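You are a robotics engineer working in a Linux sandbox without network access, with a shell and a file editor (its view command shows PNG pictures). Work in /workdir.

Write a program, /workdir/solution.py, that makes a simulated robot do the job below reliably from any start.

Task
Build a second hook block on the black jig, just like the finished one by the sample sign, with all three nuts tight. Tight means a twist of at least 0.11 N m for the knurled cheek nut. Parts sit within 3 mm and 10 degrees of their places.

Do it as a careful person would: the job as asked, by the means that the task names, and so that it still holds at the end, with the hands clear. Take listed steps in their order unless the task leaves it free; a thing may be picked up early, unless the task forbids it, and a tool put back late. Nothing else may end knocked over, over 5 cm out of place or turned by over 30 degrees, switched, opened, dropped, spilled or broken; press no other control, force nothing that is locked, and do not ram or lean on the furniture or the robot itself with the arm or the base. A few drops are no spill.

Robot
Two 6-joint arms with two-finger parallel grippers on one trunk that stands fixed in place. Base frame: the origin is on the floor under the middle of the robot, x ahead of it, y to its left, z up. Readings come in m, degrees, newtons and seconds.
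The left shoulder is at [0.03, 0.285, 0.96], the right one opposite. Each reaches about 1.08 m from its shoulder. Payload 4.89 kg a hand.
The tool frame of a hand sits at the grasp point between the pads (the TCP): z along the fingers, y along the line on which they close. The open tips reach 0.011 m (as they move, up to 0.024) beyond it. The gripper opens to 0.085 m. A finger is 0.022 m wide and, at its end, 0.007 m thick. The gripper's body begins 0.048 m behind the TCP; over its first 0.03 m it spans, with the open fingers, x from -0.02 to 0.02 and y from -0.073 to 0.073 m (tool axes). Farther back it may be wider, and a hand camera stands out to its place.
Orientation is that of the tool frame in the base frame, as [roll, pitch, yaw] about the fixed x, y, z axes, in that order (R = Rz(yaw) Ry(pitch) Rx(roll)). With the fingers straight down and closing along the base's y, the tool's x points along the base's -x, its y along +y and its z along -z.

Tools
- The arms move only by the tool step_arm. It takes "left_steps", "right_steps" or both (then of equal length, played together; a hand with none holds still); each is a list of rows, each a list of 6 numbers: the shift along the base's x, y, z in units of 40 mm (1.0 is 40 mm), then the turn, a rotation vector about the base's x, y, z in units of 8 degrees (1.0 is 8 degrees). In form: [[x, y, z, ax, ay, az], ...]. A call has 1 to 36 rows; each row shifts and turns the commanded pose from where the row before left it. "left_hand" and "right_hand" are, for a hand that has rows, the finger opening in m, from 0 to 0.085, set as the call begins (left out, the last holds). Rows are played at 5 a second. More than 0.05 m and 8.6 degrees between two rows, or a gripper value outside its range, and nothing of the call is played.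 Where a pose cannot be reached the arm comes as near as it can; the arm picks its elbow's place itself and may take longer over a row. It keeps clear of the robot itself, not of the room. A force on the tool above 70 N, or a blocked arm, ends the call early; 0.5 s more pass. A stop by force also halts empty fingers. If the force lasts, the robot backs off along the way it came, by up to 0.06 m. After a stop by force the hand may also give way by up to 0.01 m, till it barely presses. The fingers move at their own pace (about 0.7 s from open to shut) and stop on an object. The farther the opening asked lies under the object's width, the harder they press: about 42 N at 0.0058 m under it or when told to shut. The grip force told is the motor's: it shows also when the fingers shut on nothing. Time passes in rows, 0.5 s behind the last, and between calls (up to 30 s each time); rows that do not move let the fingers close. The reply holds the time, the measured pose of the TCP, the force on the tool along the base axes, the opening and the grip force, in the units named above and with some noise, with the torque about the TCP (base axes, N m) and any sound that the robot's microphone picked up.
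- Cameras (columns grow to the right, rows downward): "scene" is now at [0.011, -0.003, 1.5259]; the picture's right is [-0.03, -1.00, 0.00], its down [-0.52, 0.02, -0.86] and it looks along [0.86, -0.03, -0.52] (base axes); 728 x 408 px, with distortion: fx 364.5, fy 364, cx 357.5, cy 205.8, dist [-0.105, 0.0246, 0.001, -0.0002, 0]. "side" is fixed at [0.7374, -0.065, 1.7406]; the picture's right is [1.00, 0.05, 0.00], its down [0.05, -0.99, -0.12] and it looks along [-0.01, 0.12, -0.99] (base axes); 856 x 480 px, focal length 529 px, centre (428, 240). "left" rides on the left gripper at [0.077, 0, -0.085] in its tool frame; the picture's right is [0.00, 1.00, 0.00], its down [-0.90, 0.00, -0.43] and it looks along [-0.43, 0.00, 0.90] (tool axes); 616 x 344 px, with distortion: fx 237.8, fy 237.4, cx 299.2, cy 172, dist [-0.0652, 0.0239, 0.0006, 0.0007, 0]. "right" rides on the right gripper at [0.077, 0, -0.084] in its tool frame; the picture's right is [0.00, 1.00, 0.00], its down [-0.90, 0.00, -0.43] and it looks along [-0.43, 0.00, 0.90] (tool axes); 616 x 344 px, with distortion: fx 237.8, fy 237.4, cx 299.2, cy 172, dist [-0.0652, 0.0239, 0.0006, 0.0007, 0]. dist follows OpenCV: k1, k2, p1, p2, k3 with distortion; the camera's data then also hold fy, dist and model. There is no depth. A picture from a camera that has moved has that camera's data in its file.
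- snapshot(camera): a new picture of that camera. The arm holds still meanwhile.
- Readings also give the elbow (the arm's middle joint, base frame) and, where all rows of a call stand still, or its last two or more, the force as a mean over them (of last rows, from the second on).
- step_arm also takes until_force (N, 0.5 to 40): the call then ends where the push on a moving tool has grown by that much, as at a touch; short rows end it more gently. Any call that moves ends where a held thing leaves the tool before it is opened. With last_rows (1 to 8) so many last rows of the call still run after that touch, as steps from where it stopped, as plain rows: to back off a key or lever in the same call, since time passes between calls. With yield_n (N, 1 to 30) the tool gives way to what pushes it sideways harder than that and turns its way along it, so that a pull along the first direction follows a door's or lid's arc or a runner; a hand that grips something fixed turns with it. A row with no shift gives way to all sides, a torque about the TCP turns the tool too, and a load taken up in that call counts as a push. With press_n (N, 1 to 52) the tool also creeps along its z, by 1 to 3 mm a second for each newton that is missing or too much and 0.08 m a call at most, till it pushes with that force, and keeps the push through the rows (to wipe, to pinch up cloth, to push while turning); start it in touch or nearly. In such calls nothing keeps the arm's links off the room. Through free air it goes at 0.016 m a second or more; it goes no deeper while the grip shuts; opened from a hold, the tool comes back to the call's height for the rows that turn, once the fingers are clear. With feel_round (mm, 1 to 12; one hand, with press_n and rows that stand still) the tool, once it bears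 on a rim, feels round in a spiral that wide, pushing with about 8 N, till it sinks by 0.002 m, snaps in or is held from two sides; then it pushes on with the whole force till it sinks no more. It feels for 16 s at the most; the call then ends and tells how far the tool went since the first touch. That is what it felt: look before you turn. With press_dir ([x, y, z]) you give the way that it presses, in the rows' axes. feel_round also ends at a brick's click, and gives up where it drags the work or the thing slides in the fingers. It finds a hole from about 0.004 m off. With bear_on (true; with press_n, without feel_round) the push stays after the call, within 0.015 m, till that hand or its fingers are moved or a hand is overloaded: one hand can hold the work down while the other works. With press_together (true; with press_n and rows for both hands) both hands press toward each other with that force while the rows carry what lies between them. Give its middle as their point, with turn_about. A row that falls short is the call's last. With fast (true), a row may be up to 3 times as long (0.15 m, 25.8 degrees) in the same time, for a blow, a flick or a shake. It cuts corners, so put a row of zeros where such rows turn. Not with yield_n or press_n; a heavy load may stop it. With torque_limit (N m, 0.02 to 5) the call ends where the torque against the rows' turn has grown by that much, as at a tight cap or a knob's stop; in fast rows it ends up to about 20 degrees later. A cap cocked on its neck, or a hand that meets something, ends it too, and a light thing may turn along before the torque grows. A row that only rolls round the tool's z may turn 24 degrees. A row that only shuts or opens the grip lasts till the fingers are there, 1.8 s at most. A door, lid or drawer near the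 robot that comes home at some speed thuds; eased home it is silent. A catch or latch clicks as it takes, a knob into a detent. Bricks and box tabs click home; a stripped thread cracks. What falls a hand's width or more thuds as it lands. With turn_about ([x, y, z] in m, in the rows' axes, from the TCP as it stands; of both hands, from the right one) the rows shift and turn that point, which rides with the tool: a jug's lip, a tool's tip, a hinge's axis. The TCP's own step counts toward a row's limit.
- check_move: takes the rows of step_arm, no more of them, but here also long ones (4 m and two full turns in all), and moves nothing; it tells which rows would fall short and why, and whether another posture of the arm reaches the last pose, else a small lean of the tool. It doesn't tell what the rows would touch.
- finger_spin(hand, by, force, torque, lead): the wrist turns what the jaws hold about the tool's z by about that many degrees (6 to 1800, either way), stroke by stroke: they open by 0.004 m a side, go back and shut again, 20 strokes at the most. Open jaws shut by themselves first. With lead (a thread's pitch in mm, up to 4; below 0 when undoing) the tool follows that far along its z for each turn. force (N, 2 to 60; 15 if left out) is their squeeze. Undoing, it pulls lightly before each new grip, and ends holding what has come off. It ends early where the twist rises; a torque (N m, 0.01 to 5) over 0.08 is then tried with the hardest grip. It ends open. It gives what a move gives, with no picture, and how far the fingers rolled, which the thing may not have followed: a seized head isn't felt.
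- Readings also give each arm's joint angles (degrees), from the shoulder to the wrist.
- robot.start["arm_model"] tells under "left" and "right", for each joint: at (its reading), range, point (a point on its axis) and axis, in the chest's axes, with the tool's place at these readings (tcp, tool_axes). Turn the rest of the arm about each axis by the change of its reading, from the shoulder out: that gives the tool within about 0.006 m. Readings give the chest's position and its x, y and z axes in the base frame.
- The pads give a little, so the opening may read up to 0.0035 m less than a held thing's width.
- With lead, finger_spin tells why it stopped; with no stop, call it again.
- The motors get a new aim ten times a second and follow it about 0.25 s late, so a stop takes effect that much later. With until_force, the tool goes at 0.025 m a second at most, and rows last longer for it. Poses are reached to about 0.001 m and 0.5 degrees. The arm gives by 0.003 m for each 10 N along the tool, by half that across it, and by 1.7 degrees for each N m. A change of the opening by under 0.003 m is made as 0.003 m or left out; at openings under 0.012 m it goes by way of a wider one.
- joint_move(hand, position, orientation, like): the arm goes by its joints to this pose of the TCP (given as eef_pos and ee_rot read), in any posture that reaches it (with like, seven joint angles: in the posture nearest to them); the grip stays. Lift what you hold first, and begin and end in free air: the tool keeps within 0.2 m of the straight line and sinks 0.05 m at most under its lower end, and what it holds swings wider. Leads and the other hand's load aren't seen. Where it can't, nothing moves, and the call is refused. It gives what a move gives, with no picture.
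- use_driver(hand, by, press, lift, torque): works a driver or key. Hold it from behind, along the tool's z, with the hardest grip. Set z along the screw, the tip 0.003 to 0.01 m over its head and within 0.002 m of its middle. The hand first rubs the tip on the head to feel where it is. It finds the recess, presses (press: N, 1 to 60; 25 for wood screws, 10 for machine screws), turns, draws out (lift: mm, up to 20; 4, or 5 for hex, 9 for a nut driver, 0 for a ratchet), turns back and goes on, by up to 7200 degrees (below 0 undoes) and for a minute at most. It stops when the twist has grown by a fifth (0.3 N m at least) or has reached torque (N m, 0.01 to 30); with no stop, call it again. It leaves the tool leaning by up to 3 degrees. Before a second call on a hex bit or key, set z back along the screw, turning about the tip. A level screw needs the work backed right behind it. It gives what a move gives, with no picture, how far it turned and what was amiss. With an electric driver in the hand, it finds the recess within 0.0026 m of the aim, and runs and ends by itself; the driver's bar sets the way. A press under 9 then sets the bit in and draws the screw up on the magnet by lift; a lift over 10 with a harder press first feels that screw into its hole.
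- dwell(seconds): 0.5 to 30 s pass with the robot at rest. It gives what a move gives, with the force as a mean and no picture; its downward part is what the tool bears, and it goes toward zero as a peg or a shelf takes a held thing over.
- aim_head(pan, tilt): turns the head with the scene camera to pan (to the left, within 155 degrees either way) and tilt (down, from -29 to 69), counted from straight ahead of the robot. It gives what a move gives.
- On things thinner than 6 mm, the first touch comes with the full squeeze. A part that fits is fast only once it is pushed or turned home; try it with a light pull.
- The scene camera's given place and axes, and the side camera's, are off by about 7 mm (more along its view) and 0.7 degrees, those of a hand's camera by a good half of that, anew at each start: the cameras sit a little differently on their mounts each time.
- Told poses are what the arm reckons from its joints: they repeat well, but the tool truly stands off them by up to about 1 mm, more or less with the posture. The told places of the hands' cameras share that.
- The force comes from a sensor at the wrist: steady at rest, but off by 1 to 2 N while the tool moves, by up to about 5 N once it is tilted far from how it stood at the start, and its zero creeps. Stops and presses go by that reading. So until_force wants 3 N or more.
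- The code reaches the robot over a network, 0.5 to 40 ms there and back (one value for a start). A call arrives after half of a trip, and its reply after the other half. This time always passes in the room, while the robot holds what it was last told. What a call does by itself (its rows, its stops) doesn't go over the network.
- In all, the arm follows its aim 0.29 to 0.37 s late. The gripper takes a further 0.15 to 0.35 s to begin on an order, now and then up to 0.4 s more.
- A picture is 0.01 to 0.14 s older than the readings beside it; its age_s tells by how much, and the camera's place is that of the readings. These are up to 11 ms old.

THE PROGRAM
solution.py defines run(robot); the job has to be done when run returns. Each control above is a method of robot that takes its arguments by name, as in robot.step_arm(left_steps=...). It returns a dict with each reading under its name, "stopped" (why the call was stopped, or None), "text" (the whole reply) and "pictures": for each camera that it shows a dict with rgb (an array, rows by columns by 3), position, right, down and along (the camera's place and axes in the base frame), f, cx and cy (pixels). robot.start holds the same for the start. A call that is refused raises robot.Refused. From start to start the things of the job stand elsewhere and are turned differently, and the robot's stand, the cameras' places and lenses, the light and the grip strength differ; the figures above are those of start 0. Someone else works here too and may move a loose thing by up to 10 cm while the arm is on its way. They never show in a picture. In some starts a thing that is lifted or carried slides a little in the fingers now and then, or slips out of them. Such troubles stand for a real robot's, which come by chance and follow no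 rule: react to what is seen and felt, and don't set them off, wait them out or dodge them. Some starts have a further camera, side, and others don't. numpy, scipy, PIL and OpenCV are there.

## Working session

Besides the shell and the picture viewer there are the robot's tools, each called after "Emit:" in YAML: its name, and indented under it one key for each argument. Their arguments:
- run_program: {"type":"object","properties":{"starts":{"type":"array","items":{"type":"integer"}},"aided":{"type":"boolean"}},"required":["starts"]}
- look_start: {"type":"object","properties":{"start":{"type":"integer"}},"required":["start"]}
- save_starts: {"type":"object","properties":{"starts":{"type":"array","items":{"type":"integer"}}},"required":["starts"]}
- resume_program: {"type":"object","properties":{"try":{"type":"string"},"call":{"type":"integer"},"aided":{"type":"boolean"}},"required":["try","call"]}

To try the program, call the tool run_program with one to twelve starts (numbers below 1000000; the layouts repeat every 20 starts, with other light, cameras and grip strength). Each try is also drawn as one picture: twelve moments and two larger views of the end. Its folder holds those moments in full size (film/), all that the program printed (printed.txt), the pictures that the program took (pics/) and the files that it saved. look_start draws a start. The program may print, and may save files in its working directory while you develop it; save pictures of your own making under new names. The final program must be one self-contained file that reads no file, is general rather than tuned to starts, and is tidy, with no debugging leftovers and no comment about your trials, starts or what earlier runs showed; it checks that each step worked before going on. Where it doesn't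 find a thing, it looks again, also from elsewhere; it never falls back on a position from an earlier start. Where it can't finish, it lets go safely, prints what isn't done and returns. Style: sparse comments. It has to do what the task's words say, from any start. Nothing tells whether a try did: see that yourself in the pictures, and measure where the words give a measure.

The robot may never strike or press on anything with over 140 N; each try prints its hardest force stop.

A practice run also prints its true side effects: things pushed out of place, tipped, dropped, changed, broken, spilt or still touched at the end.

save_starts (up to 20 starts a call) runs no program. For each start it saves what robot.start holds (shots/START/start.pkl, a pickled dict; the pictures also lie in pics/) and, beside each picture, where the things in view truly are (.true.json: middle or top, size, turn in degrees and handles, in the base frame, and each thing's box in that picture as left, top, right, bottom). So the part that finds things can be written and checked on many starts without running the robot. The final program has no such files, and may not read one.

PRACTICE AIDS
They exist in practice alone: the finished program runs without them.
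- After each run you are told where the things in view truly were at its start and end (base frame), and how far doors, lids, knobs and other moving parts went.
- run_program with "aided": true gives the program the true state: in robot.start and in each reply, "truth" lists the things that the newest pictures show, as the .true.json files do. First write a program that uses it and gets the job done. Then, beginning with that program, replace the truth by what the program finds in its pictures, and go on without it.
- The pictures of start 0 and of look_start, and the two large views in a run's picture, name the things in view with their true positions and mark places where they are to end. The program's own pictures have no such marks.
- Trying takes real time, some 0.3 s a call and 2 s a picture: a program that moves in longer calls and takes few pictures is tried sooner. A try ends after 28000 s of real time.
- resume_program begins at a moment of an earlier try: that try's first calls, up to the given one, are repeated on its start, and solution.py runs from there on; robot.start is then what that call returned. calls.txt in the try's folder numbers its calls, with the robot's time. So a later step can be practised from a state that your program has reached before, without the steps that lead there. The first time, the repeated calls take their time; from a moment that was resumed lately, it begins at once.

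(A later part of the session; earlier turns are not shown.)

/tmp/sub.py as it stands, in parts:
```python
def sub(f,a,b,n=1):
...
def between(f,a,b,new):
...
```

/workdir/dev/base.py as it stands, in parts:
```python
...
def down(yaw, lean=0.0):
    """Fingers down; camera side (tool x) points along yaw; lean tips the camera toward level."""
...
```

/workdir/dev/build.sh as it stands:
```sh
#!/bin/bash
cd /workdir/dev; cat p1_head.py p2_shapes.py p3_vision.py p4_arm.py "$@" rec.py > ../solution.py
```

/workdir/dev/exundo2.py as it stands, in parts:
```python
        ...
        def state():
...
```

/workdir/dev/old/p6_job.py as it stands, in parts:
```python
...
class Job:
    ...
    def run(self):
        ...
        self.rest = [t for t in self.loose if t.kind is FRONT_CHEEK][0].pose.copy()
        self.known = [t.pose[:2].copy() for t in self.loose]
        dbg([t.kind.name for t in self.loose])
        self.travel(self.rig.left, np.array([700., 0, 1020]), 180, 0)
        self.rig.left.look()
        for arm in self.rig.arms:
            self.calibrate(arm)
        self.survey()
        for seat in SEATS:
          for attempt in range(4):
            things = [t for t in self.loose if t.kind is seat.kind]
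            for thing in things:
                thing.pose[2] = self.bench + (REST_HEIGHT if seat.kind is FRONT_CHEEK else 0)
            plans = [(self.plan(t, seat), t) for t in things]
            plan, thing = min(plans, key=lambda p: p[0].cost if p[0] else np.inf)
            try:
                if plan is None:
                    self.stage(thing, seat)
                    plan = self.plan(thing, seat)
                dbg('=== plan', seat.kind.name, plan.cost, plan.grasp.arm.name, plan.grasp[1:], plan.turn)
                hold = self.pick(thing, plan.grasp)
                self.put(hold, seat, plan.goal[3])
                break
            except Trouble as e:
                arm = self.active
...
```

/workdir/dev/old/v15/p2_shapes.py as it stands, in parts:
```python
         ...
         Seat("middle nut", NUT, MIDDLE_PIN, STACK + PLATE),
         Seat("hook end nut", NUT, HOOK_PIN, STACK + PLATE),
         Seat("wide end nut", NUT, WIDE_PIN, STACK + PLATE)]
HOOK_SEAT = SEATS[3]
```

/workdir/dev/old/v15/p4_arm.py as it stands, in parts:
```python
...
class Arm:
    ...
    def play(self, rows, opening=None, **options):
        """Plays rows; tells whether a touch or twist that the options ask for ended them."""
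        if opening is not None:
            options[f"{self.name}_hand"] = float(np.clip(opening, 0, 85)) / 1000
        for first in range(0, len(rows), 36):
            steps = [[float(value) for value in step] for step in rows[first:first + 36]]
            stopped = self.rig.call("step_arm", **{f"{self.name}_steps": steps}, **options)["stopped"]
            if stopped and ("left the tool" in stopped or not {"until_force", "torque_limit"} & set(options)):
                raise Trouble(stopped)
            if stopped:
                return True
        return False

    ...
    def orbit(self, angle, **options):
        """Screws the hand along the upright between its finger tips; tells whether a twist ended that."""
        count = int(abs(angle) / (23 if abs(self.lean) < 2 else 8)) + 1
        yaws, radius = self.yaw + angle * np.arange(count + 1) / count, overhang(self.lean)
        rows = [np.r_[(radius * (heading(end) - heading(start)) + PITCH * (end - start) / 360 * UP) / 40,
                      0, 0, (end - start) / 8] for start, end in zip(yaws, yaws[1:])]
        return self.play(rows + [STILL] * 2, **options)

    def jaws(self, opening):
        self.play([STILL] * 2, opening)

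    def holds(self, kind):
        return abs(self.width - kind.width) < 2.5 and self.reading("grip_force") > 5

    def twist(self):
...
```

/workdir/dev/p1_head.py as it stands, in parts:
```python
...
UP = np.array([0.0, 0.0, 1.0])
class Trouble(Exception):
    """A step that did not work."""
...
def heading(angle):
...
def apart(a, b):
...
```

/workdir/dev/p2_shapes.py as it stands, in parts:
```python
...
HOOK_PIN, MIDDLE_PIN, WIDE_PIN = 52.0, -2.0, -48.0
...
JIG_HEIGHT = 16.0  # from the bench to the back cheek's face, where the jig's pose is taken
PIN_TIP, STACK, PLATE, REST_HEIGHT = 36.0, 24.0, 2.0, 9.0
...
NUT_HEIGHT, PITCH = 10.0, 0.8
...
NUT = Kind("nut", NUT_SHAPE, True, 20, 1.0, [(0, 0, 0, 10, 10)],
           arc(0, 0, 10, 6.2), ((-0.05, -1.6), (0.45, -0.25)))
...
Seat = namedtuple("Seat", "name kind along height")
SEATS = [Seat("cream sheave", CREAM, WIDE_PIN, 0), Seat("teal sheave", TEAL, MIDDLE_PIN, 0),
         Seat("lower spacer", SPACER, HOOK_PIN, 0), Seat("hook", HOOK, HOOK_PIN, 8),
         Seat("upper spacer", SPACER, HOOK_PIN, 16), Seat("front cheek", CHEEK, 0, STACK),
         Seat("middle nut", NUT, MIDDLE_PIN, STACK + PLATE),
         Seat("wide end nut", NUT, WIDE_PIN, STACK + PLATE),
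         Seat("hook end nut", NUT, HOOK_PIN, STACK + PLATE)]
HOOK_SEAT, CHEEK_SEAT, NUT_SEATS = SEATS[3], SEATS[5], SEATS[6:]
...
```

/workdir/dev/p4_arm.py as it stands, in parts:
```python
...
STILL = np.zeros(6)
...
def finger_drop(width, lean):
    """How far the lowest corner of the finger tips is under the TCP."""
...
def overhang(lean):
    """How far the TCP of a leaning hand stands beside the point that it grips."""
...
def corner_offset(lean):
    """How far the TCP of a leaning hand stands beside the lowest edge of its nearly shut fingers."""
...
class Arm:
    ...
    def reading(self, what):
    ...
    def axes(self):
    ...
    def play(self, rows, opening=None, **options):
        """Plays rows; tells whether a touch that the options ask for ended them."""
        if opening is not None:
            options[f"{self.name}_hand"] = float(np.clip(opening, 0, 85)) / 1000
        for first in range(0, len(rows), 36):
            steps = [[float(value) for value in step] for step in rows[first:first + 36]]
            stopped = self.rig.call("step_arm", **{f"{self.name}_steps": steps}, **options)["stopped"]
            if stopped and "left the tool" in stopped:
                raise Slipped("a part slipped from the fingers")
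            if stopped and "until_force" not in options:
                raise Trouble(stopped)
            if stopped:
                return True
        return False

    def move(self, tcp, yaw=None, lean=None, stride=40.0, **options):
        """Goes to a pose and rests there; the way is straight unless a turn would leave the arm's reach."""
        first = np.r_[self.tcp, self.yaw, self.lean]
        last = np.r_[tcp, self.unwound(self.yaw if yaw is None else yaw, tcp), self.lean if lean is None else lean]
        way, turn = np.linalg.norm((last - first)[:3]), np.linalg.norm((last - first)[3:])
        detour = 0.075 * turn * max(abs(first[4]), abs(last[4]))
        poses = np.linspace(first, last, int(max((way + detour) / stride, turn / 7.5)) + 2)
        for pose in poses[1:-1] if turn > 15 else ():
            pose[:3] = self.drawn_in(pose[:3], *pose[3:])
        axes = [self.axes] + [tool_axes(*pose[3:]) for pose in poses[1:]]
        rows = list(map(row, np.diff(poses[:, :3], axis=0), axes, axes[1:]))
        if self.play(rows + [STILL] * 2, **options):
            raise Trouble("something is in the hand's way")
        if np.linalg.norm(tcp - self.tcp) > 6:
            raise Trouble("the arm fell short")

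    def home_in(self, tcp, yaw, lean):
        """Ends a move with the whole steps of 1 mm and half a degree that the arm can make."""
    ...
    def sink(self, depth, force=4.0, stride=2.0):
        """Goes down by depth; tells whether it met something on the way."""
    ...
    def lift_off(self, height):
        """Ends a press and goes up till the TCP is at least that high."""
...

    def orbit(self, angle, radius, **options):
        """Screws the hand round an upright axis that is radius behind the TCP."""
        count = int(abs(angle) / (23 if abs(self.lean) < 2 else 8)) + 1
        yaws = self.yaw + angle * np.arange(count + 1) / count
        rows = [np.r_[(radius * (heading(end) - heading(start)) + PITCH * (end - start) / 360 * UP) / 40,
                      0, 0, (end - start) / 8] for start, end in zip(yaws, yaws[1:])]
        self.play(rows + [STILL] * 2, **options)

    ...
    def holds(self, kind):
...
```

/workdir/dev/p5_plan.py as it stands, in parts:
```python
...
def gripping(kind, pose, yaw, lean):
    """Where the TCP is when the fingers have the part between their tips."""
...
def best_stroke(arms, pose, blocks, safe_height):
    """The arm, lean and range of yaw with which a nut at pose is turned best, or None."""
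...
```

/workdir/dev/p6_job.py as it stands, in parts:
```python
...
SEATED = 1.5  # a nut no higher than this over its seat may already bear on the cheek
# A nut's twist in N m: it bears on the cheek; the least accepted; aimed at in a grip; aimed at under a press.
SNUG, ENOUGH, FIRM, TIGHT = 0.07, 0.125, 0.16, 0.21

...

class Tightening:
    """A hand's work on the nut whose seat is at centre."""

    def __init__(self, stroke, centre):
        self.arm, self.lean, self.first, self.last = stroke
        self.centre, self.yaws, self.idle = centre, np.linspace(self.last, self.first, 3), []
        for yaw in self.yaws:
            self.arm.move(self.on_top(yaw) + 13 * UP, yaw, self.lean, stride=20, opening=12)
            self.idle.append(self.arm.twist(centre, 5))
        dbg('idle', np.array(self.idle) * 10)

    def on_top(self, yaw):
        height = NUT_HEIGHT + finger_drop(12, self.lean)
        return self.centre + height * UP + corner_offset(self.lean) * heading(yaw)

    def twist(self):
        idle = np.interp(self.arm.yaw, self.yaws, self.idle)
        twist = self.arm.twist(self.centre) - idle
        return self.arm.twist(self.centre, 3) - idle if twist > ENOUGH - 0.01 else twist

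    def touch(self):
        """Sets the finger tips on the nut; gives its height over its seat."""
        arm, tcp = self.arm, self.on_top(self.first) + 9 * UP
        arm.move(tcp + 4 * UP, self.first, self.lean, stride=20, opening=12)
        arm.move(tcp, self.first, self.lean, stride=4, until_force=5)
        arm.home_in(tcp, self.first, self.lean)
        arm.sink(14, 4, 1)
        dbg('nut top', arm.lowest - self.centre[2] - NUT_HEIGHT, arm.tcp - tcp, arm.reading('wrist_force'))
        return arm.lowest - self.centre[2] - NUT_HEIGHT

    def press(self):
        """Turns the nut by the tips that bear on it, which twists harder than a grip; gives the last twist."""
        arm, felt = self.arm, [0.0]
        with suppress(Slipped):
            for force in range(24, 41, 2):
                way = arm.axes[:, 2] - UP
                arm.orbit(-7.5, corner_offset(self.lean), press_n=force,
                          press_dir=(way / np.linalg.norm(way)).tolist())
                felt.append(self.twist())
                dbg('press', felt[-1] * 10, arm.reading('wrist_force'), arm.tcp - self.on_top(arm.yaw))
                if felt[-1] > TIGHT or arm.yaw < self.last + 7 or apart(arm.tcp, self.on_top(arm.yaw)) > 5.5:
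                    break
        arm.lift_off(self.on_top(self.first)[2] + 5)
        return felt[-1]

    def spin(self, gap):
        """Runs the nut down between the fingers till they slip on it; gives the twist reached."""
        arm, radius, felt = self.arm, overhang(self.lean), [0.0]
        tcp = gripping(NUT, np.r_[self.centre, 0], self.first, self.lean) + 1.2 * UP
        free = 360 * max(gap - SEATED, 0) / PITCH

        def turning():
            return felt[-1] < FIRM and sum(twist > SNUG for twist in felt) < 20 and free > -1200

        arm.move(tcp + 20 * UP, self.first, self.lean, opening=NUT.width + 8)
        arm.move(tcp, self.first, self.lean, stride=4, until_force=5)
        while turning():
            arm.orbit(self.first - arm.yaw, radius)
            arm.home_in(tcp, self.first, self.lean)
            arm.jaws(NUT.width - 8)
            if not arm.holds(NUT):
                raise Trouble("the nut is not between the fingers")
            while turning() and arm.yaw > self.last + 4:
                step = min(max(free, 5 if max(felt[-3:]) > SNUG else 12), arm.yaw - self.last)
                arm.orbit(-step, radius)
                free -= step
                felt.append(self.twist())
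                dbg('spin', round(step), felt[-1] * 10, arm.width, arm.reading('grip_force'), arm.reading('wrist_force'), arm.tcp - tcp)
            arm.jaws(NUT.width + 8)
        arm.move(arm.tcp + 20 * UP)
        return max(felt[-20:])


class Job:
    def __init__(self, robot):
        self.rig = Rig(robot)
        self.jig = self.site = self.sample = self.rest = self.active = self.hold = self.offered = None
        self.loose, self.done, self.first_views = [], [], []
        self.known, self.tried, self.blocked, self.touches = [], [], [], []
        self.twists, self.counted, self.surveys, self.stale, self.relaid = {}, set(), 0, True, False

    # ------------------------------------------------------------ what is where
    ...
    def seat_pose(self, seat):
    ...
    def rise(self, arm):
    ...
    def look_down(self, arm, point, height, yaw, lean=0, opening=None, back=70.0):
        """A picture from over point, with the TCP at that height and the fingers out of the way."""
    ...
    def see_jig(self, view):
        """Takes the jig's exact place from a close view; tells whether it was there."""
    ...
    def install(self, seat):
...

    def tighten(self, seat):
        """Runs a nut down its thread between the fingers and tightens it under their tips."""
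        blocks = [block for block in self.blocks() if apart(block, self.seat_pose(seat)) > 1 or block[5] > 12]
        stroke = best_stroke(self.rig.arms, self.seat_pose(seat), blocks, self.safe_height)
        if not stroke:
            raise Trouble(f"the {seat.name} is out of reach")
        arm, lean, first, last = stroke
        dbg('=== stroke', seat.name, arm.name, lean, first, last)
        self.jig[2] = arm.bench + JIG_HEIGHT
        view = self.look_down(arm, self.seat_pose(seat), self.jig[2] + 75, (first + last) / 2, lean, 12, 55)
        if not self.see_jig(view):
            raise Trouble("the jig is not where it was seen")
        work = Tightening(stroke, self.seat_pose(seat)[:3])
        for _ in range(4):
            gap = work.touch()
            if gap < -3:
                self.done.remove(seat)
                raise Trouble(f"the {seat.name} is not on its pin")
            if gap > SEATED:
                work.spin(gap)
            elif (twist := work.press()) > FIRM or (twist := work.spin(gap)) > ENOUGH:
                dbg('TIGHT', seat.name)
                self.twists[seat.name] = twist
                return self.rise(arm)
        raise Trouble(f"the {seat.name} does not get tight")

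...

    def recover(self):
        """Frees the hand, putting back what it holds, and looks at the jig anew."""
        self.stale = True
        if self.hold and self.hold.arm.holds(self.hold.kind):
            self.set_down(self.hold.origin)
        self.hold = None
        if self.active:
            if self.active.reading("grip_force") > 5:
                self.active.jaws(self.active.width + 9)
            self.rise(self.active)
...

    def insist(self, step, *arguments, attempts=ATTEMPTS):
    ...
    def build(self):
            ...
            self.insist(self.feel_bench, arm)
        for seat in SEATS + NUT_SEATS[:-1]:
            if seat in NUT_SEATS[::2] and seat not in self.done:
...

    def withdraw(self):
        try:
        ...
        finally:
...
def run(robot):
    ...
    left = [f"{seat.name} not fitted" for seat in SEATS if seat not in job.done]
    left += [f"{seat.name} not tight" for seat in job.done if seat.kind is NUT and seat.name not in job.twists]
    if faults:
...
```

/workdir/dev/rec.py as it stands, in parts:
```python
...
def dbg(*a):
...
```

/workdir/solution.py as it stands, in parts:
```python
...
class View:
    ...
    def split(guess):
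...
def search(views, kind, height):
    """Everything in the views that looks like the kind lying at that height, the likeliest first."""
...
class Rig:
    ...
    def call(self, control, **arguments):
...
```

```bash
cd /workdir; sed -n 305,530p dev/p6_job.py
```

```text
            found = fit([view], BACK_CHEEK, found.pose, (0, 1, 3), (2, 1.25), screens)
        dbg('jig', rough.support, found.pose, found.support)
        if found.support > 0.42:
            self.jig = found.pose
        return found.support > 0.42

    def check_jig(self):
        for turn in (0, 50, -50, 0, 90):
            if self.see_jig(self.look_from(self.jig, turn)):
                return
            if turn:
                self.find_jig()
        raise Trouble("the jig can't be made out")

    def tour(self, shift, turn, height):
        """Pictures of the bench round the place where the jig first stood."""
        if self.site is None:
            self.site = self.jig.copy()
        spots = [point_on(self.site, along + shift, across + shift / 2)
                 for along, across in ((280, -120), (280, 0), (95, 0), (95, -120),
                                       (-95, -120), (-95, 0), (-280, 0), (-280, -120))]
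        views = {}
        for index, spot in sorted(enumerate(spots), key=lambda pair: self.nearest_arm(pair[1]) is not self.active):
            arm = self.nearest_arm(spot)
            views[index] = self.look_down(arm, spot, self.site[2] + height, self.site[3] - 90 + turn, 0, 85, 27)
        return [views[index] for index in sorted(views)]

    def survey(self):
        """Looks over the bench, from other spots each time, and lists the loose parts."""
        views = self.tour(*TOURS[self.surveys % len(TOURS)])
        if not self.surveys:
            self.first_views = views
        self.surveys += 1
        self.loose, self.stale = [], False
        samples = search(views, SAMPLE, self.bench)
        if samples and best_of(samples).support > 0.55:
            self.sample = best_of(samples).pose
        if self.sample is None:
            self.stale = True
            raise Trouble("the sample was not found")
        if self.wanted(CHEEK):
            self.list_cheek(views)
        for kind in SMALL_PARTS:
            self.list_parts(views, kind, [None])
        for kind in SMALL_PARTS:
            if kind.name in self.counted:
                self.list_parts(views, kind, self.floors())

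    def floors(self):
        """The flat things on which a fallen part may lie."""
        cheeks = [thing.pose for thing in self.things(CHEEK)] + [self.seat_pose(CHEEK_SEAT)] * (CHEEK_SEAT in self.done)
        return placed_blocks([(0, 80, 32, 0, 0)], self.jig) + [placed_blocks(CHEEK.blocks, pose)[0] for pose in cheeks]

    def list_parts(self, views, kind, floors):
        """Lists the parts of a kind that lie upright on these floors; None stands for the bench."""
        if len(self.things(kind)) == self.wanted(kind):
            return
        found = [Fit(pose, support - self.doubt(pose)) for floor in floors
                 for pose, support in search(views, kind, floor[-1] if floor else self.bench)
                 if not floor or room_at(pose, [floor]) <= 0]
        for pose, support in sorted(found, key=lambda each: -each.support):
            if support < (0.6 if kind.is_round else 0.55):
                return
            higher = [block for block in self.blocks() if block[-1] > pose[2] + 0.5]
            if room_at(pose, higher) > 3 and not self.is_lookalike(kind, pose, support):
                dbg('seen', kind.name, pose, support)
                self.note(kind, pose)
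            if len(self.things(kind)) == self.wanted(kind):
                return self.counted.add(kind.name)

    def is_lookalike(self, kind, pose, support):
        """Whether a match at a new place is weak, or was there when all parts of its kind were seen elsewhere."""
        if kind.name not in self.counted or any(apart(pose, place) < 12 for place in self.known):
            return False
        before = [fit([view], kind.shape, pose, freedom(kind)).support
                  for view in nearest_views(self.first_views, kind.shape, pose)]
        return kind in (SPACER, NUT) and support < 0.68 or max(before, default=0) > support - 0.17

    def list_cheek(self, views):
        """The front cheek lies level on its rest or, if it has fallen, anyhow."""
        found = [each for up in (REST_HEIGHT, 0) for each in search(views, CHEEK, self.bench + up)
                 if min(apart(each.pose, self.jig), apart(each.pose, self.sample)) > 30]
        fits = [fit_tilted(view, CHEEK_SHAPE, each.pose)
                for each in found for view in nearest_views(views, CHEEK_SHAPE, each.pose)[:2]]
        if not fits or best_of(fits).support < 0.65:
            return
        best, level = best_of(fits), best_of(found)
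        pose = np.median([each.pose for each in fits if each.support > best.support - 0.08
                          and (abs(each.pose - best.pose) < 6).all()], axis=0)
        dbg('seen front cheek', level.pose, level.support, pose, best.support)
        slack = 5, 5, 9 if self.rest is None else 2.5, 5, 2.2, 4.5
        if level.support > 0.55 and (abs(pose - np.r_[level.pose, 0, 0]) < slack).all():
            thing = self.note(CHEEK, level.pose)
            if thing.raised > REST_HEIGHT / 2 and self.rest is None:
                self.rest = level.pose.copy()
        else:
            self.note(CHEEK, pose[:4], pose[4:])

    def doubt(self, pose):
        """What counts against a match at a place where the hand has already gone for a part."""
        return 0.12 * any(apart(pose, place) < 5 for place in self.tried)

    def note(self, kind, pose, tilt=(0.0, 0.0)):
        self.loose.append(Thing(kind, pose, pose[2] - self.bench, tilt, self.blocked))
        self.known.append(pose[:2].copy())
        return self.loose[-1]

    def is_seated(self, seat, view=None):
        """Whether a part of the seat's kind is seen on it, in that view or from other sides."""
        kind = seat.kind
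        for turn in (0, 60, -60):
            pose = self.seat_pose(seat)
            seen = view if view and not turn else self.look_from(pose, turn)
            poses = [pose + (0, 0, up, 0) for up in ((0, 5) if kind is NUT else (0,))]
            if kind is HOOK:
                poses = [pose + (0, 0, 0, yaw) for yaw in around(0, 30, 6)]
            found = best_of(fit([seen], kind.shape, start, freedom(kind)) for start in poses)
            dbg('seated?', seat.name, turn, found.pose - pose, found.support, seen.shows(kind, found.pose))
            if found.support > 0.4 and apart(found.pose, pose) < 3 and seen.shows(kind, found.pose):
                return True
        return False

    # ------------------------------------------------------------ carrying

    def pick(self, thing, grasp):
        arm, yaw, lean = grasp
        kind, free = thing.kind, freedom(thing.kind)
        thing.pose[2] = arm.bench + thing.raised
        self.tried.append(thing.pose[:2].copy())
        lift = self.safe_height - thing.pose[2]
        middle = point_on(thing.pose, BOWL / 2 if kind is HOOK else 0)
        height = gripping(kind, thing.pose, yaw, lean)[2] + lift
        view = self.look_down(arm, middle, height, yaw, lean, kind.width + 2 * FINGER_PLAY,
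                              70 if kind.is_round else 60)
        rough = matches(view, kind.shape, thing.pose, 14, around(thing.pose[3], 0 if kind.is_round else 8, 2), 0.7)[0]
        found = fit([view], kind.shape, rough.pose, free)
        dbg('found', kind.name, rough.support, found.pose, found.support, 'eye', (view.eye - found.pose[:3]) @ arm.axes)
        if rough.support < 0.4 or found.support < (0.38 if view.shows(kind, found.pose) else 0.65):
            raise Trouble(f"the {kind.name} is not where it was seen")
        yaw += wrap(found.pose[3] - thing.pose[3])
        pose = thing.pose = found.pose

        tcp = gripping(kind, pose, yaw, lean)
        tcp[2] = max(tcp[2], arm.bench + finger_drop(kind.width, lean) + 0.3)
        arm.move(tcp + lift * UP, yaw, lean)
        self.blocked.append((point_on(pose, kind.handle), yaw))
        arm.move(tcp + 4 * UP, yaw, lean, stride=5, until_force=5)
        arm.home_in(tcp + 4 * UP, yaw, lean)
        close = fit([arm.look()], kind.shape, pose, free)
        dbg('close', (close.pose - pose)[:3] @ arm.axes, close.support)
        if close.support < 0.33 or apart(close.pose, pose) > 4:
            self.blocked.pop()
            raise Trouble(f"the {kind.name} has been moved")
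        high = thing.raised + kind.grip > 10
        touched = arm.sink(4 if high else 16, 3, 1)
        felt = arm.lowest - arm.bench
        dbg('touch', arm.lowest, arm.bench)
        # A sheave's rim or a raised part can be taken with a finger standing on something flat.
        if not (high or touched and -3 < felt < (9 if kind in (TEAL, CREAM) else max(3, thing.raised + kind.grip + 1))):
            raise Trouble("the bench was not felt where it was seen")
        self.blocked.pop()
        if not thing.is_low:
            arm.move(np.r_[arm.tcp[:2], max(tcp[2] + felt * (felt < 2), arm.tcp[2] + 0.7)])

        arm.jaws(kind.width - 8)
        self.hold = Hold(arm, kind, pose, lean)
        view = arm.look()
        held = fit_tilted(view, kind.shape, pose) if thing.tilt.any() else fit([view], kind.shape, pose, free)
        dbg('gripped', arm.width, arm.reading('grip_force'), 'top', (pose[:3] - arm.tcp) @ arm.axes, 'held', (held.pose[:3] - arm.tcp) @ arm.axes, held.pose[3] - pose[3], held.support)
        if not arm.holds(kind) or held.support < 0.3:
            raise Trouble(f"the {kind.name} is not gripped well")
        # The jaws centre the part across them; along them the view from above is the better one.
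        across = arm.axes[:, 1]
        centred = held.pose[:3] if kind is CHEEK else (held.pose[:3] + arm.tcp) / 2
        pose = np.r_[pose[:3] + across * (across @ (centred - pose[:3])), held.pose[3]]
        self.hold = Hold(arm, kind, pose, lean)
        self.hold.seen = (held.pose[:3] - arm.tcp) @ arm.axes
        self.loose.remove(thing)
        arm.move(*self.hold.hand_at(pose, lift), stride=15)

    def set_down(self, pose):
        hold, arm = self.hold, self.hold.arm
        if apart(hold.pose(), pose) > 3:
            arm.move(arm.tcp + max(0, self.safe_height - hold.pose()[2]) * UP, stride=15)
            arm.move(*hold.hand_at(pose, self.safe_height - pose[2]), stride=CARRYING)
        arm.move(*hold.hand_at(pose, min(20, hold.pose()[2] - pose[2])), stride=15)
        arm.sink(24, 3)
        self.let_go()

    def let_go(self):
        arm, self.hold = self.hold.arm, None
        arm.jaws(arm.width + 9)
        self.rise(arm)

    def stage(self, thing):
        """Brings a part that can't go straight to its seat to a free spot between the arms, or to its rest."""
        kind, blocks = thing.kind, self.blocks(thing)
        # The rest may have been shifted, so it gets only every other turn.
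        to_rest = self.relaid = kind is CHEEK and self.rest is not None and not self.relaid
        if to_rest:
            self.rest[2] = self.bench + REST_HEIGHT
            goals = [np.r_[point_on(self.rest, along), self.rest[3]] for along in (3, 10, -4, 17, -10)]
        else:
            goals = self.handy_spots(min(extent(kind.shape) + 20, 72), blocks)[:3]
        ways = []
        for grip in [fallen_cheek(thing.tilt, handle) for handle in range(-42, 43, 7)] if kind is CHEEK else [kind]:
            thing.kind = grip
            plan = best_transfer(self.rig.arms, thing, goals, not to_rest, blocks, self.safe_height)
            ways += [(plan.cost + abs(grip.handle) / 5, plan, grip)] if plan else []
        if not ways:
            raise Trouble(f"the {kind.name} is out of reach")
        _, plan, thing.kind = min(ways, key=lambda way: way[0])
        dbg('stage', plan.cost, plan.grasp.arm.name, plan.grasp[1:], plan.goal, thing.kind.handle, thing.kind.width, thing.kind.grip)
        self.pick(thing, plan.grasp)
        self.set_down(plan.goal)
        return self.note(kind, plan.goal)

    def find_tipped(self, kind):
        """Looks for a round part on its side where the bench has changed since the first look."""
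        views, lies, places = self.tour(*TOURS[0]), LIES[kind.name], []
        for place, change in changes(self.first_views, views, np.r_[self.site[:2], self.bench + 8]):
            nearest = nearest_views(views, kind.shape, np.r_[place, 0])
            if nearest and room_at(place, self.blocks()) > 3:
                pose, support = best_of(fit_tipped(nearest, lie, place - 8 * UP) for lie in lies)
                places.append(Fit(pose, support + 1.5 * change - self.doubt(pose)))
                dbg('candidate', pose, support, change)
```

```bash
cd /workdir/dev; mkdir -p old/va; cp p?_*.py old/va/; cat /tmp/sub.py; cat > /tmp/e1.py <<'E'
import sys; sys.path.insert(0,'/tmp')
def edit(path, pairs):
    s=open(path).read()
    for a,b in pairs:
        assert s.count(a)==1,(path,a,s.count(a))
        s=s.replace(a,b)
    open(path,'w').write(s)
def span(path,a,b,new):
    s=open(path).read(); i=s.index(a); j=s.index(b,i); open(path,'w').write(s[:i]+new+s[j:])
edit('p2_shapes.py',[('''         Seat("middle nut", NUT, MIDDLE_PIN, STACK + PLATE),
         Seat("wide end nut", NUT, WIDE_PIN, STACK + PLATE),
         Seat("hook end nut", NUT, HOOK_PIN, STACK + PLATE)]''','''         Seat("hook end nut", NUT, HOOK_PIN, STACK + PLATE),
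         Seat("wide end nut", NUT, WIDE_PIN, STACK + PLATE),
         Seat("middle nut", NUT, MIDDLE_PIN, STACK + PLATE)]''')])
edit('p4_arm.py',[('"""Plays rows; tells whether a touch that the options ask for ended them."""','"""Plays rows; tells whether a touch or twist that the options ask for ended them."""'),
('if stopped and "until_force" not in options:','if stopped and "until_force" not in options and "torque grew" not in stopped:'),
('def orbit(self, angle, radius, **options):','def orbit(self, angle, radius, stride=23.0, **options):'),
('(23 if abs(self.lean) < 2 else 8)) + 1','(stride if abs(self.lean) < 2 else min(stride, 8))) + 1'),
('''        self.play(rows + [STILL] * 2, **options)

    def jaws''','''        return self.play(rows + [STILL] * 2, **options)

    def pressing(self, force):
        """The options for a push that leans half as much as the hand."""
        way = self.axes[:, 2] - UP
        return {"press_n": force, "press_dir": (way / np.linalg.norm(way)).tolist()}

    def jaws''')])
edit('p6_job.py',[('''# A nut's twist in N m: it bears on the cheek; the least accepted; aimed at in a grip; aimed at under a press.
SNUG, ENOUGH, FIRM, TIGHT = 0.07, 0.125, 0.16, 0.21''','''# A nut's twist in N m: it bears on the cheek; it is tight; aimed at in a grip; aimed at under a press.
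SNUG, TIGHT, FIRM, HARD = 0.07, 0.11, 0.16, 0.21''')])
span('p6_job.py','class Tightening:','class Job:','''class Tightening:
    """A hand's work on the nut whose seat is at centre."""

    def __init__(self, stroke, centre):
        self.arm, self.lean, self.first, self.last = stroke
        self.centre, self.radius = centre, overhang(self.lean)
        self.yaws, self.idle = np.linspace(self.last, self.first, 3), []

    def on_top(self, yaw):
        height = NUT_HEIGHT + finger_drop(12, self.lean)
        return self.centre + height * UP + corner_offset(self.lean) * heading(yaw)

    def round_it(self, yaw):
        return gripping(NUT, np.r_[self.centre, 0], yaw, self.lean) + 1.2 * UP

    def tare(self):
        """Reads the wrist's torque in free air along the stroke."""
        for yaw in self.yaws:
            self.arm.move(self.on_top(yaw) + 13 * UP, yaw, self.lean, stride=20, opening=12)
            self.idle.append(self.arm.twist(self.centre, 5))
        dbg('idle', np.array(self.idle) * 10)

    def twist(self):
        idle = np.interp(self.arm.yaw, self.yaws, self.idle)
        twist = self.arm.twist(self.centre) - idle
        return self.arm.twist(self.centre, 3) - idle if twist > TIGHT else twist

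    def touch(self):
        """Sets the finger tips on the nut; gives its height over its seat."""
        arm, tcp = self.arm, self.on_top(self.first) + 9 * UP
        arm.move(tcp + 4 * UP, self.first, self.lean, stride=20, opening=12)
        arm.move(tcp, self.first, self.lean, stride=4, until_force=5)
        arm.home_in(tcp, self.first, self.lean)
        arm.sink(14, 4, 1)
        dbg('nut top', arm.lowest - self.centre[2] - NUT_HEIGHT, arm.tcp - tcp, arm.reading('wrist_force'))
        return arm.lowest - self.centre[2] - NUT_HEIGHT

    def enclose(self):
        """Brings the open fingers down round the nut, at the start of the stroke."""
        arm, tcp = self.arm, self.round_it(self.first)
        arm.move(tcp + 20 * UP, self.first, self.lean, opening=NUT.width + 8)
        arm.move(tcp, self.first, self.lean, stride=4, until_force=5)
        arm.home_in(tcp, self.first, self.lean)

    def grip(self):
        self.arm.jaws(NUT.width - 8)
        if not self.arm.holds(NUT):
            raise Trouble("the nut is not between the fingers")

    def spin(self, gap):
        """Runs the nut down between the fingers till they slip on it; gives the twist reached."""
        arm, felt = self.arm, [0.0]
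        free = 360 * max(gap - SEATED, 0) / PITCH

        def turning():
            return felt[-1] < FIRM and sum(twist > SNUG for twist in felt) < 20 and free > -1200

        self.enclose()
        while turning():
            arm.orbit(self.first - arm.yaw, self.radius)
            arm.home_in(self.round_it(self.first), self.first, self.lean)
            self.grip()
            while turning() and arm.yaw > self.last + 4:
                step = min(max(free, 5 if max(felt[-3:]) > SNUG else 12), arm.yaw - self.last)
                arm.orbit(-step, self.radius)
                free -= step
                felt.append(self.twist())
                dbg('spin', round(step), felt[-1] * 10, arm.width, arm.reading('grip_force'), arm.reading('wrist_force'), arm.tcp - self.round_it(arm.yaw))
            arm.jaws(NUT.width + 8)
        arm.move(arm.tcp + 20 * UP)
        return max(felt[-20:])

    def press(self):
        """Turns the nut by the tips that stand on it, which twists harder than a weak grip."""
        arm = self.arm
        with suppress(Slipped):
            for force in range(24, 41, 2):
                arm.orbit(-7.5, corner_offset(self.lean), **arm.pressing(force))
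                twist = self.twist()
                dbg('press', twist * 10, arm.reading('wrist_force'), arm.tcp - self.on_top(arm.yaw))
                if twist > HARD or arm.yaw < self.last + 7 or apart(arm.tcp, self.on_top(arm.yaw)) > 5.5:
                    break
        arm.lift_off(self.on_top(self.first)[2] + 5)

    def clamp(self):
        """Turns the nut on while the finger tips beside it press the cheek down."""
        arm = self.arm
        self.enclose()
        arm.sink(5, 3, 1)
        self.grip()
        with suppress(Slipped):
            for _ in range(3):
                arm.orbit(-min(30, arm.yaw - self.last), self.radius, **arm.pressing(40))
                dbg('clamp', arm.width, arm.reading('wrist_force'), arm.tcp - self.round_it(arm.yaw))
                if arm.yaw < self.last + 7 or apart(arm.tcp, self.round_it(arm.yaw)) > 3:
                    break
        with suppress(Slipped):
            arm.play([STILL] * 8, **arm.pressing(2))
        dbg('eased', arm.width, arm.reading('wrist_force'), arm.tcp - self.round_it(arm.yaw))
        with suppress(Slipped):
            arm.jaws(NUT.width + 8)
        arm.lift_off(self.on_top(self.first)[2] + 5)

    def prove(self):
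        """Tries the nut in a plain grip with as much twist as that allows; gives the twist if it stands it, else 0."""
        arm = self.arm
        self.enclose()
        for _ in range(2):
            self.grip()
            twist = float(np.clip(arm.reading("grip_force") / 200, TIGHT, 0.15))
            stood = arm.orbit(-18, self.radius, 3, torque_limit=twist)
            dbg('prove', twist * 10, stood, arm.reading('grip_force'), arm.yaw - self.first)
            arm.jaws(NUT.width + 8)
            if stood:
                return twist
        return 0.0


''')
span('p6_job.py','    def tighten(self, seat):','    def recover(self):','''    def reach_nut(self, seat):
        """Chooses the hand for a nut and looks at the jig from over it."""
        blocks = [block for block in self.blocks() if apart(block, self.seat_pose(seat)) > 1 or block[5] > 12]
        stroke = best_stroke(self.rig.arms, self.seat_pose(seat), blocks, self.safe_height)
        if not stroke:
            raise Trouble(f"the {seat.name} is out of reach")
        arm, lean, first, last = stroke
        dbg('=== stroke', seat.name, arm.name, lean, first, last)
        self.jig[2] = arm.bench + JIG_HEIGHT
        view = self.look_down(arm, self.seat_pose(seat), self.jig[2] + 75, (first + last) / 2, lean, 12, 55)
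        if not self.see_jig(view):
            raise Trouble("the jig is not where it was seen")
        return Tightening(stroke, self.seat_pose(seat)[:3])

    def tighten(self, seat):
        """Runs a nut down its thread and turns it as far as the hand can."""
        work = self.reach_nut(seat)
        work.tare()
        gap = work.touch()
        if gap < -3:
            self.done.remove(seat)
            raise Trouble(f"the {seat.name} is not on its pin")
        twist = work.spin(gap)
        if work.touch() > SEATED:
            raise Trouble(f"the {seat.name} has not gone down")
        if twist < FIRM:
            work.press()
        for _ in range(2):
            work.clamp()
        self.rise(work.arm)

    def complete(self, seat):
        if seat not in self.done:
            self.install(seat)
        if seat.kind is NUT and SPIN:
            self.tighten(seat)

    def prove(self, seat):
        self.twists[seat] = self.reach_nut(seat).prove()
        self.rise(self.active)

    def secure_nuts(self):
        """Tightening one nut can slacken another, so this goes round till all three stand their twist."""
        for _ in range(5):
            slack, self.twists = [seat for seat in NUT_SEATS if not self.twists.get(seat)], {}
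            for seat in slack:
                self.insist(self.complete, seat)
            for seat in NUT_SEATS:
                self.insist(self.prove, seat)
            if all(self.twists.values()):
                return
        raise Trouble("a nut does not stand its twist")

''')
span('p6_job.py','        for seat in SEATS + NUT_SEATS[:-1]:','    def withdraw','''        for seat in SEATS:
            if seat is NUT_SEATS[0]:
                with suppress(Trouble):  # the hook is judged at the end
                    self.insist(self.straighten_hook, 3.5, attempts=3)
            self.insist(self.complete, seat)
        self.secure_nuts()
        self.insist(self.straighten_hook, 7, attempts=2)

''')
edit('p6_job.py',[('if seat.kind is NUT and seat.name not in job.twists]','if seat.kind is NUT and not job.twists.get(seat)]')])
E
python3 /tmp/e1.py; grep -n "twists" p6_job.py; grep -n "^Seat\b\|^Kind\b" p2_shapes.py
```

```text
def sub(f,a,b,n=1):
    f='/workdir/dev/'+f
    s=open(f).read(); assert s.count(a)>=1,(f,a); assert n==0 or s.count(a)==n,(f,a,s.count(a)); open(f,'w').write(s.replace(a,b))
def between(f,a,b,new):
    f='/workdir/dev/'+f
    s=open(f).read(); i=s.index(a); j=s.index(b,i); open(f,'w').write(s[:i]+new+s[j:])
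122:        """Turns the nut by the tips that stand on it, which twists harder than a weak grip."""
173:        self.twists, self.counted, self.surveys, self.stale, self.relaid = {}, set(), 0, True, False
787:        self.twists[seat] = self.reach_nut(seat).prove()
793:            slack, self.twists = [seat for seat in NUT_SEATS if not self.twists.get(seat)], {}
798:            if all(self.twists.values()):
860:    left += [f"{seat.name} not tight" for seat in job.done if seat.kind is NUT and not job.twists.get(seat)]
864:        print("The hook block is built:", ", ".join(f"{nut} at {twist:.2f} N m" for nut, twist in job.twists.items()))
84:Kind = namedtuple("Kind", "name shape is_round width grip blocks face tint handle", defaults=[0.0])
113:Seat = namedtuple("Seat", "name kind along height")
```

```bash
cd /workdir/dev; cat > /tmp/e2.py <<'E'
import sys; sys.path.insert(0,'/tmp')
from sub import *
between('p6_job.py','    def prove(self, seat):','    def recover(self):','''    def prove(self, seat):
        twist = self.reach_nut(seat).prove()
        self.rise(self.active)
        return twist

    def secure_nuts(self):
        """Tightening one nut can slacken another, so this goes round again till all three stand their twist."""
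        slack = NUT_SEATS
        for _ in range(5):
            for seat in slack:
                self.insist(self.complete, seat)
            self.twists = {seat.name: self.insist(self.prove, seat) for seat in NUT_SEATS}
            slack = [seat for seat in NUT_SEATS if not self.twists[seat.name]]
            if not slack:
                return
        raise Trouble("a nut does not stand its twist")

''')
sub('p6_job.py','not job.twists.get(seat)]','not job.twists.get(seat.name)]')
sub('p6_job.py','''        print("The hook block is built:", ", ".join(f"{nut} at {twist:.2f} N m" for nut, twist in job.twists.items()))''','''        print("The hook block is built:", ", ".join(f"{nut} stands {twist:.2f} N m" for nut, twist in job.twists.items()))''')
E
python3 /tmp/e2.py; ls ../runs | grep -E "^03[5-7]" | tr '\n' ' '; python3 tight.py '037*' 2>&1 | cut -c1-330; python3 tight.py '041*' 2>&1 | cut -c1-330
```

```text
035_start236 036_start213 037_start207 037_start211 037_start213 037_start236 037_start247 start207 ml0 g5.7 S2163:21/4 g0.8 P15,21,21(5) | wl0 g5.4 S2164:31/5 g0.7 P21,21,22(6) | hl0 g4.7 S2224:17/15 g-0.1 P17,17,24(5) | ml0 g0.8 P11,17,21(4) | wl0 g0.8 P11,18,22(3)
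start211 ml0 g5.6 S2264:20/1 g0.3 P20,20,23(6) | wl0 g5.6 S2180:17/8 g0.8 P18,15,23(6) | hl0 g4.6 S2270:13/20 g-0.4 P15,21,24(6) | ml0 g0.3 P20,20,24(4) | wl0 g0.9 P19,20,24(3)
start213 ml0 g5.4 S2205:16/12 g0.6 P10,10,13(9) S17:17/2 | wl0 g5.4 S2205:17/6 g0.7 P9,7,9(9) S17:16/2 | hl0 g4.7 S2039:15/20 g0.3 P10,9,11(8) S297:9/20 g0.0 P2,6,6(6) S166:11/19 g0.2 P10,9,10(7) S166:10/20 | hl0 g0.0 P7,13,13(9) S164:10/20 g-0.1 P9,10,11(8) S169:11/20 g0.1 P10,9,13(9) S137:12/20 g-0.0 P9,13,13(9) S151:12/20 | h
start236 ml0 g5.8 S2285:13/20 g0.9 P5,17,24(9) | wl0 g5.7 S2341:12/20 g1.1 P16,18,22(5) | hr0 g5.0 S2637:9/20 g0.1 P16,18,22(6) | ml0 g0.9 P16,3,3(8) S210:12/20 g0.9 P17,20,26(7) | wl0 g0.9 P13,17,-2(5) S152:12/20 g1.0 P19,18,6(7) S166:14/20
start247 ml0 g5.6 S2161:24/4 g1.0 P16,21,24(8) | wl0 g5.8 S2160:22/3 g0.9 P19,19,22(8) | hl0 g4.8 S2229:17/10 g-0.0 P19,20,23(8) | ml0 g1.0 P18,11,22(8) | wl0 g0.9 P20,17,21(6)
start111 ml0 g5.4 S2203:18/11 g0.5 P11,7,13(8) S17:16/2 | wl0 g5.2 S2201:16/7 g0.5 P10,14,16(9) S12:17/1 | hl0 g4.4 S2037:15/20 g0.2 P12,13,17(9) | ml0 g0.5 P16,15,15(9) S57:17/10 | wl0 g0.5 P13,11,12(9) S17:16/2 g0.2 g0.5 g0.5
start204 ml0 g5.4 S2376:13/20 g0.4 P18,20,6(7) S117:11/20 g0.5 P20,18,21(5) | wl0 g5.5 S2252:17/1 g0.7 P20,20,24(6) | hr0 g4.8 S2042:14/20 g0.7 P18,21,23(6) | ml0 g0.4 P20,21,22(6) | wl0 g0.5 P19,21,22(5) g0.5 g0.5 g0.3
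start206 mr0 g5.8 S2209:17/4 g0.7 P19,20,22(5) | wl0 g5.4 S2199:18/4 g0.5 P20,19,22(6) | hr0 g4.7 S2012:16/20 g0.7 P11,-0,22(6) | mr0 g0.7 P19,20,5(6) S17:18/2 | wl0 g0.2 P16,1,22(6) g0.6 g0.2 g0.8
start207 ml0 g5.2 S2166:17/5 g0.6 P18,21,24(5) | wl0 g5.3 S2163:28/4 g0.5 P7,20,23(7) | hl0 g4.5 S2227:18/12 g-0.3 P18,21(2) | ml0 g0.6 P14,16,25(6) | wl0 g0.5 P14,20,22(4) g-0.4 g0.6 g0.6
start211 ml0 g5.3 S2252:18/1 g0.3 P18,19,23(7) | wl0 g5.5 S2163:20/4 g0.7 P14,16,23(4) | hl0 g4.8 S2242:11/19 g-0.3 P17,20,23(5) | ml0 g0.4 P19,16,23(5) | wl0 g0.4 P18,18,22(6) g-0.2 g0.7 g0.4
start217 ml0 g5.4 S2170:21/6 g0.6 P18,10,20(6) | wl0 g5.5 S2168:19/5 g0.5 P8,21,11(7) S22:16/3 | hl0 g4.5 S2284:11/20 g-0.3 P18,22(2) | ml0 g0.5 P17,19,23(6) | wl0 g0.3 P19,20,15(6) S22:16/3 g-0.7 g0.4 g0.4
start236 ml0 g5.6 S2195:18/8 g0.7 P17,14,6(4) S183:14/19 | wl0 g5.4 S2307:14/19 g0.6 P20,2,24(7) | hr0 g4.9 S2155:11/19 g0.4 P18,9,3(7) S200:11/19 g0.4 P14,14,7(4) S162:12/20 g0.4 P15,14,9(4) S208:12/20 | hr0 g0.4 P-3,5,8(5) S147:14/20 | ml0 g0.7 P18,3,24(7) | wl0 g0.8 P16,19,22(5) g0.4 g0.7 g0.7
start247 ml0 g5.5 S2163:22/4 g0.8 P20,10,24(9) | wl0 g5.6 S2163:26/4 g0.7 P17,20,23(7) | hl0 g4.7 S2244:17/13 g-0.3 P17,20,14(7) S27:16/4 | ml0 g0.8 P19,14,22(5) | wl0 g0.7 P18,20,22(8) g-0.1 g0.9 g0.6
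start262 ml0 g5.2 S2317:19/9 g0.3 P15,19,-3(6) S107:14/20 | wl0 g5.2 S2286:16/3 g0.3 P18,0,23(7) | hr0 g4.7 S1935:17/4 g0.6 P10,1,3(9) S279:11/20 g0.1 P15,21,23(7) | ml0 g0.0 P2,2,4(9) S124:12/20 g-0.0 P18,18,24(9) | wl0 g0.1 P20,20,23(8) g-0.2 g0.3 g0.1
```

```bash
cd /workdir/dev; cat > exnew.py <<'E'
SPIN = True
_Y0 = {}
def _yaw(self):
    arm = self.arm
    for cam in (arm.name, 'scene'):
        arm.rig.call('snapshot', camera=cam); T = arm.rig.state['truth']
        N = [t for t in T if 'cheek nut' in t['name'] and apart(1000 * np.array(t['centre']), self.centre) < 10]
        if N: break
    if not N: return '?', ''
    y0 = _Y0.setdefault(self.name, N[0]['yaw'])
    return f"{(y0 - N[0]['yaw'] + 60) % 360 - 60:.0f}", ''.join(str(t.get('tilt')) for t in sorted(T, key=lambda t: t['name']) if t['name'] in ('front cheek', 'red hook'))
def _wrap(name):
    f = getattr(Tightening, name)
    def g(self, *a):
        r = f(self, *a)
        if name == 'touch' and self.name in _Y0: dbg('X', self.name, f'g{r:.1f}')
        else:
            d, t = _yaw(self); dbg('X', self.name, f"{name[0].upper()}{name[1:3] if name == 'prove' else ''}{'' if r is None else f'{r:.2f}'}>{d}/{t}")
        return r
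    setattr(Tightening, name, g)
for _n in ('touch', 'spin', 'press', 'clamp', 'prove'): _wrap(_n)
_reach = Job.reach_nut
def _reach2(self, seat):
    w = _reach(self, seat); w.name = seat.name[:4]; dbg('X', w.name, f'NEW {w.arm.name[0]}{w.lean}'); return w
Job.reach_nut = _reach2
_plain = Job.build
def _build(self):
    _plain(self)
    dbg('BUILT')
    for seat in NUT_SEATS[::-1]:
        w = self.reach_nut(seat); arm = w.arm; w.first = w.last; out = []
        with suppress(Trouble):
            w.enclose()
            for limit in (0.08, 0.11, 0.13, 0.16):
                w.grip(); g = arm.reading('grip_force'); hit = arm.orbit(12, w.radius, 3, torque_limit=limit); arm.jaws(28)
                out.append(f"{100 * limit:.0f}{'+' if hit else '-'}@{_yaw(w)[0]}")
        dbg('X', w.name, f'UNDO {g:.0f}N', ' '.join(out)); self.rise(arm)
Job.build = _build
E
cat > xs.py <<'E'
import sys,re,glob
for d in sorted(glob.glob('/workdir/runs/'+sys.argv[1])):
    print('==',d.split('/')[-1]); rows={}
    for l in open(d+'/dbg.txt'):
        if m:=re.search(r'\] X (\w+) (.*)',l): rows.setdefault(m[1],[]).append(m[2].replace('NEW ','|'))
        elif 'TROUBLE' in l: print('  ',l.strip()[:110])
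    for k,v in rows.items(): print('  ',k,' '.join(v))
E
./build.sh p5_plan.py p6_job.py exnew.py; cd ..; python3 -c "import solution"; python3 -m pyflakes solution.py 2>/dev/null | head
```

```text
(no output)
```

```bash
cd /workdir; grep -H "=== stroke" runs/*/dbg.txt | awk '{split($1,a,"/"); for(i=1;i<=NF;i++) if($i=="left"||$i=="right"){ if($(i+1)>0) print a[2], $(i+1)}}' | sort | uniq | awk '{s[$1]=s[$1]" "$2} END{for(k in s) print k, s[k]}' | sort | tail -25; nproc
```

```text
016_start40  5
019_start60  5
019_start61  20
019_start80  5
019_start81  20
025_start100  5
025_start101  20
025_start121  15 20
031_start121  15
2
```

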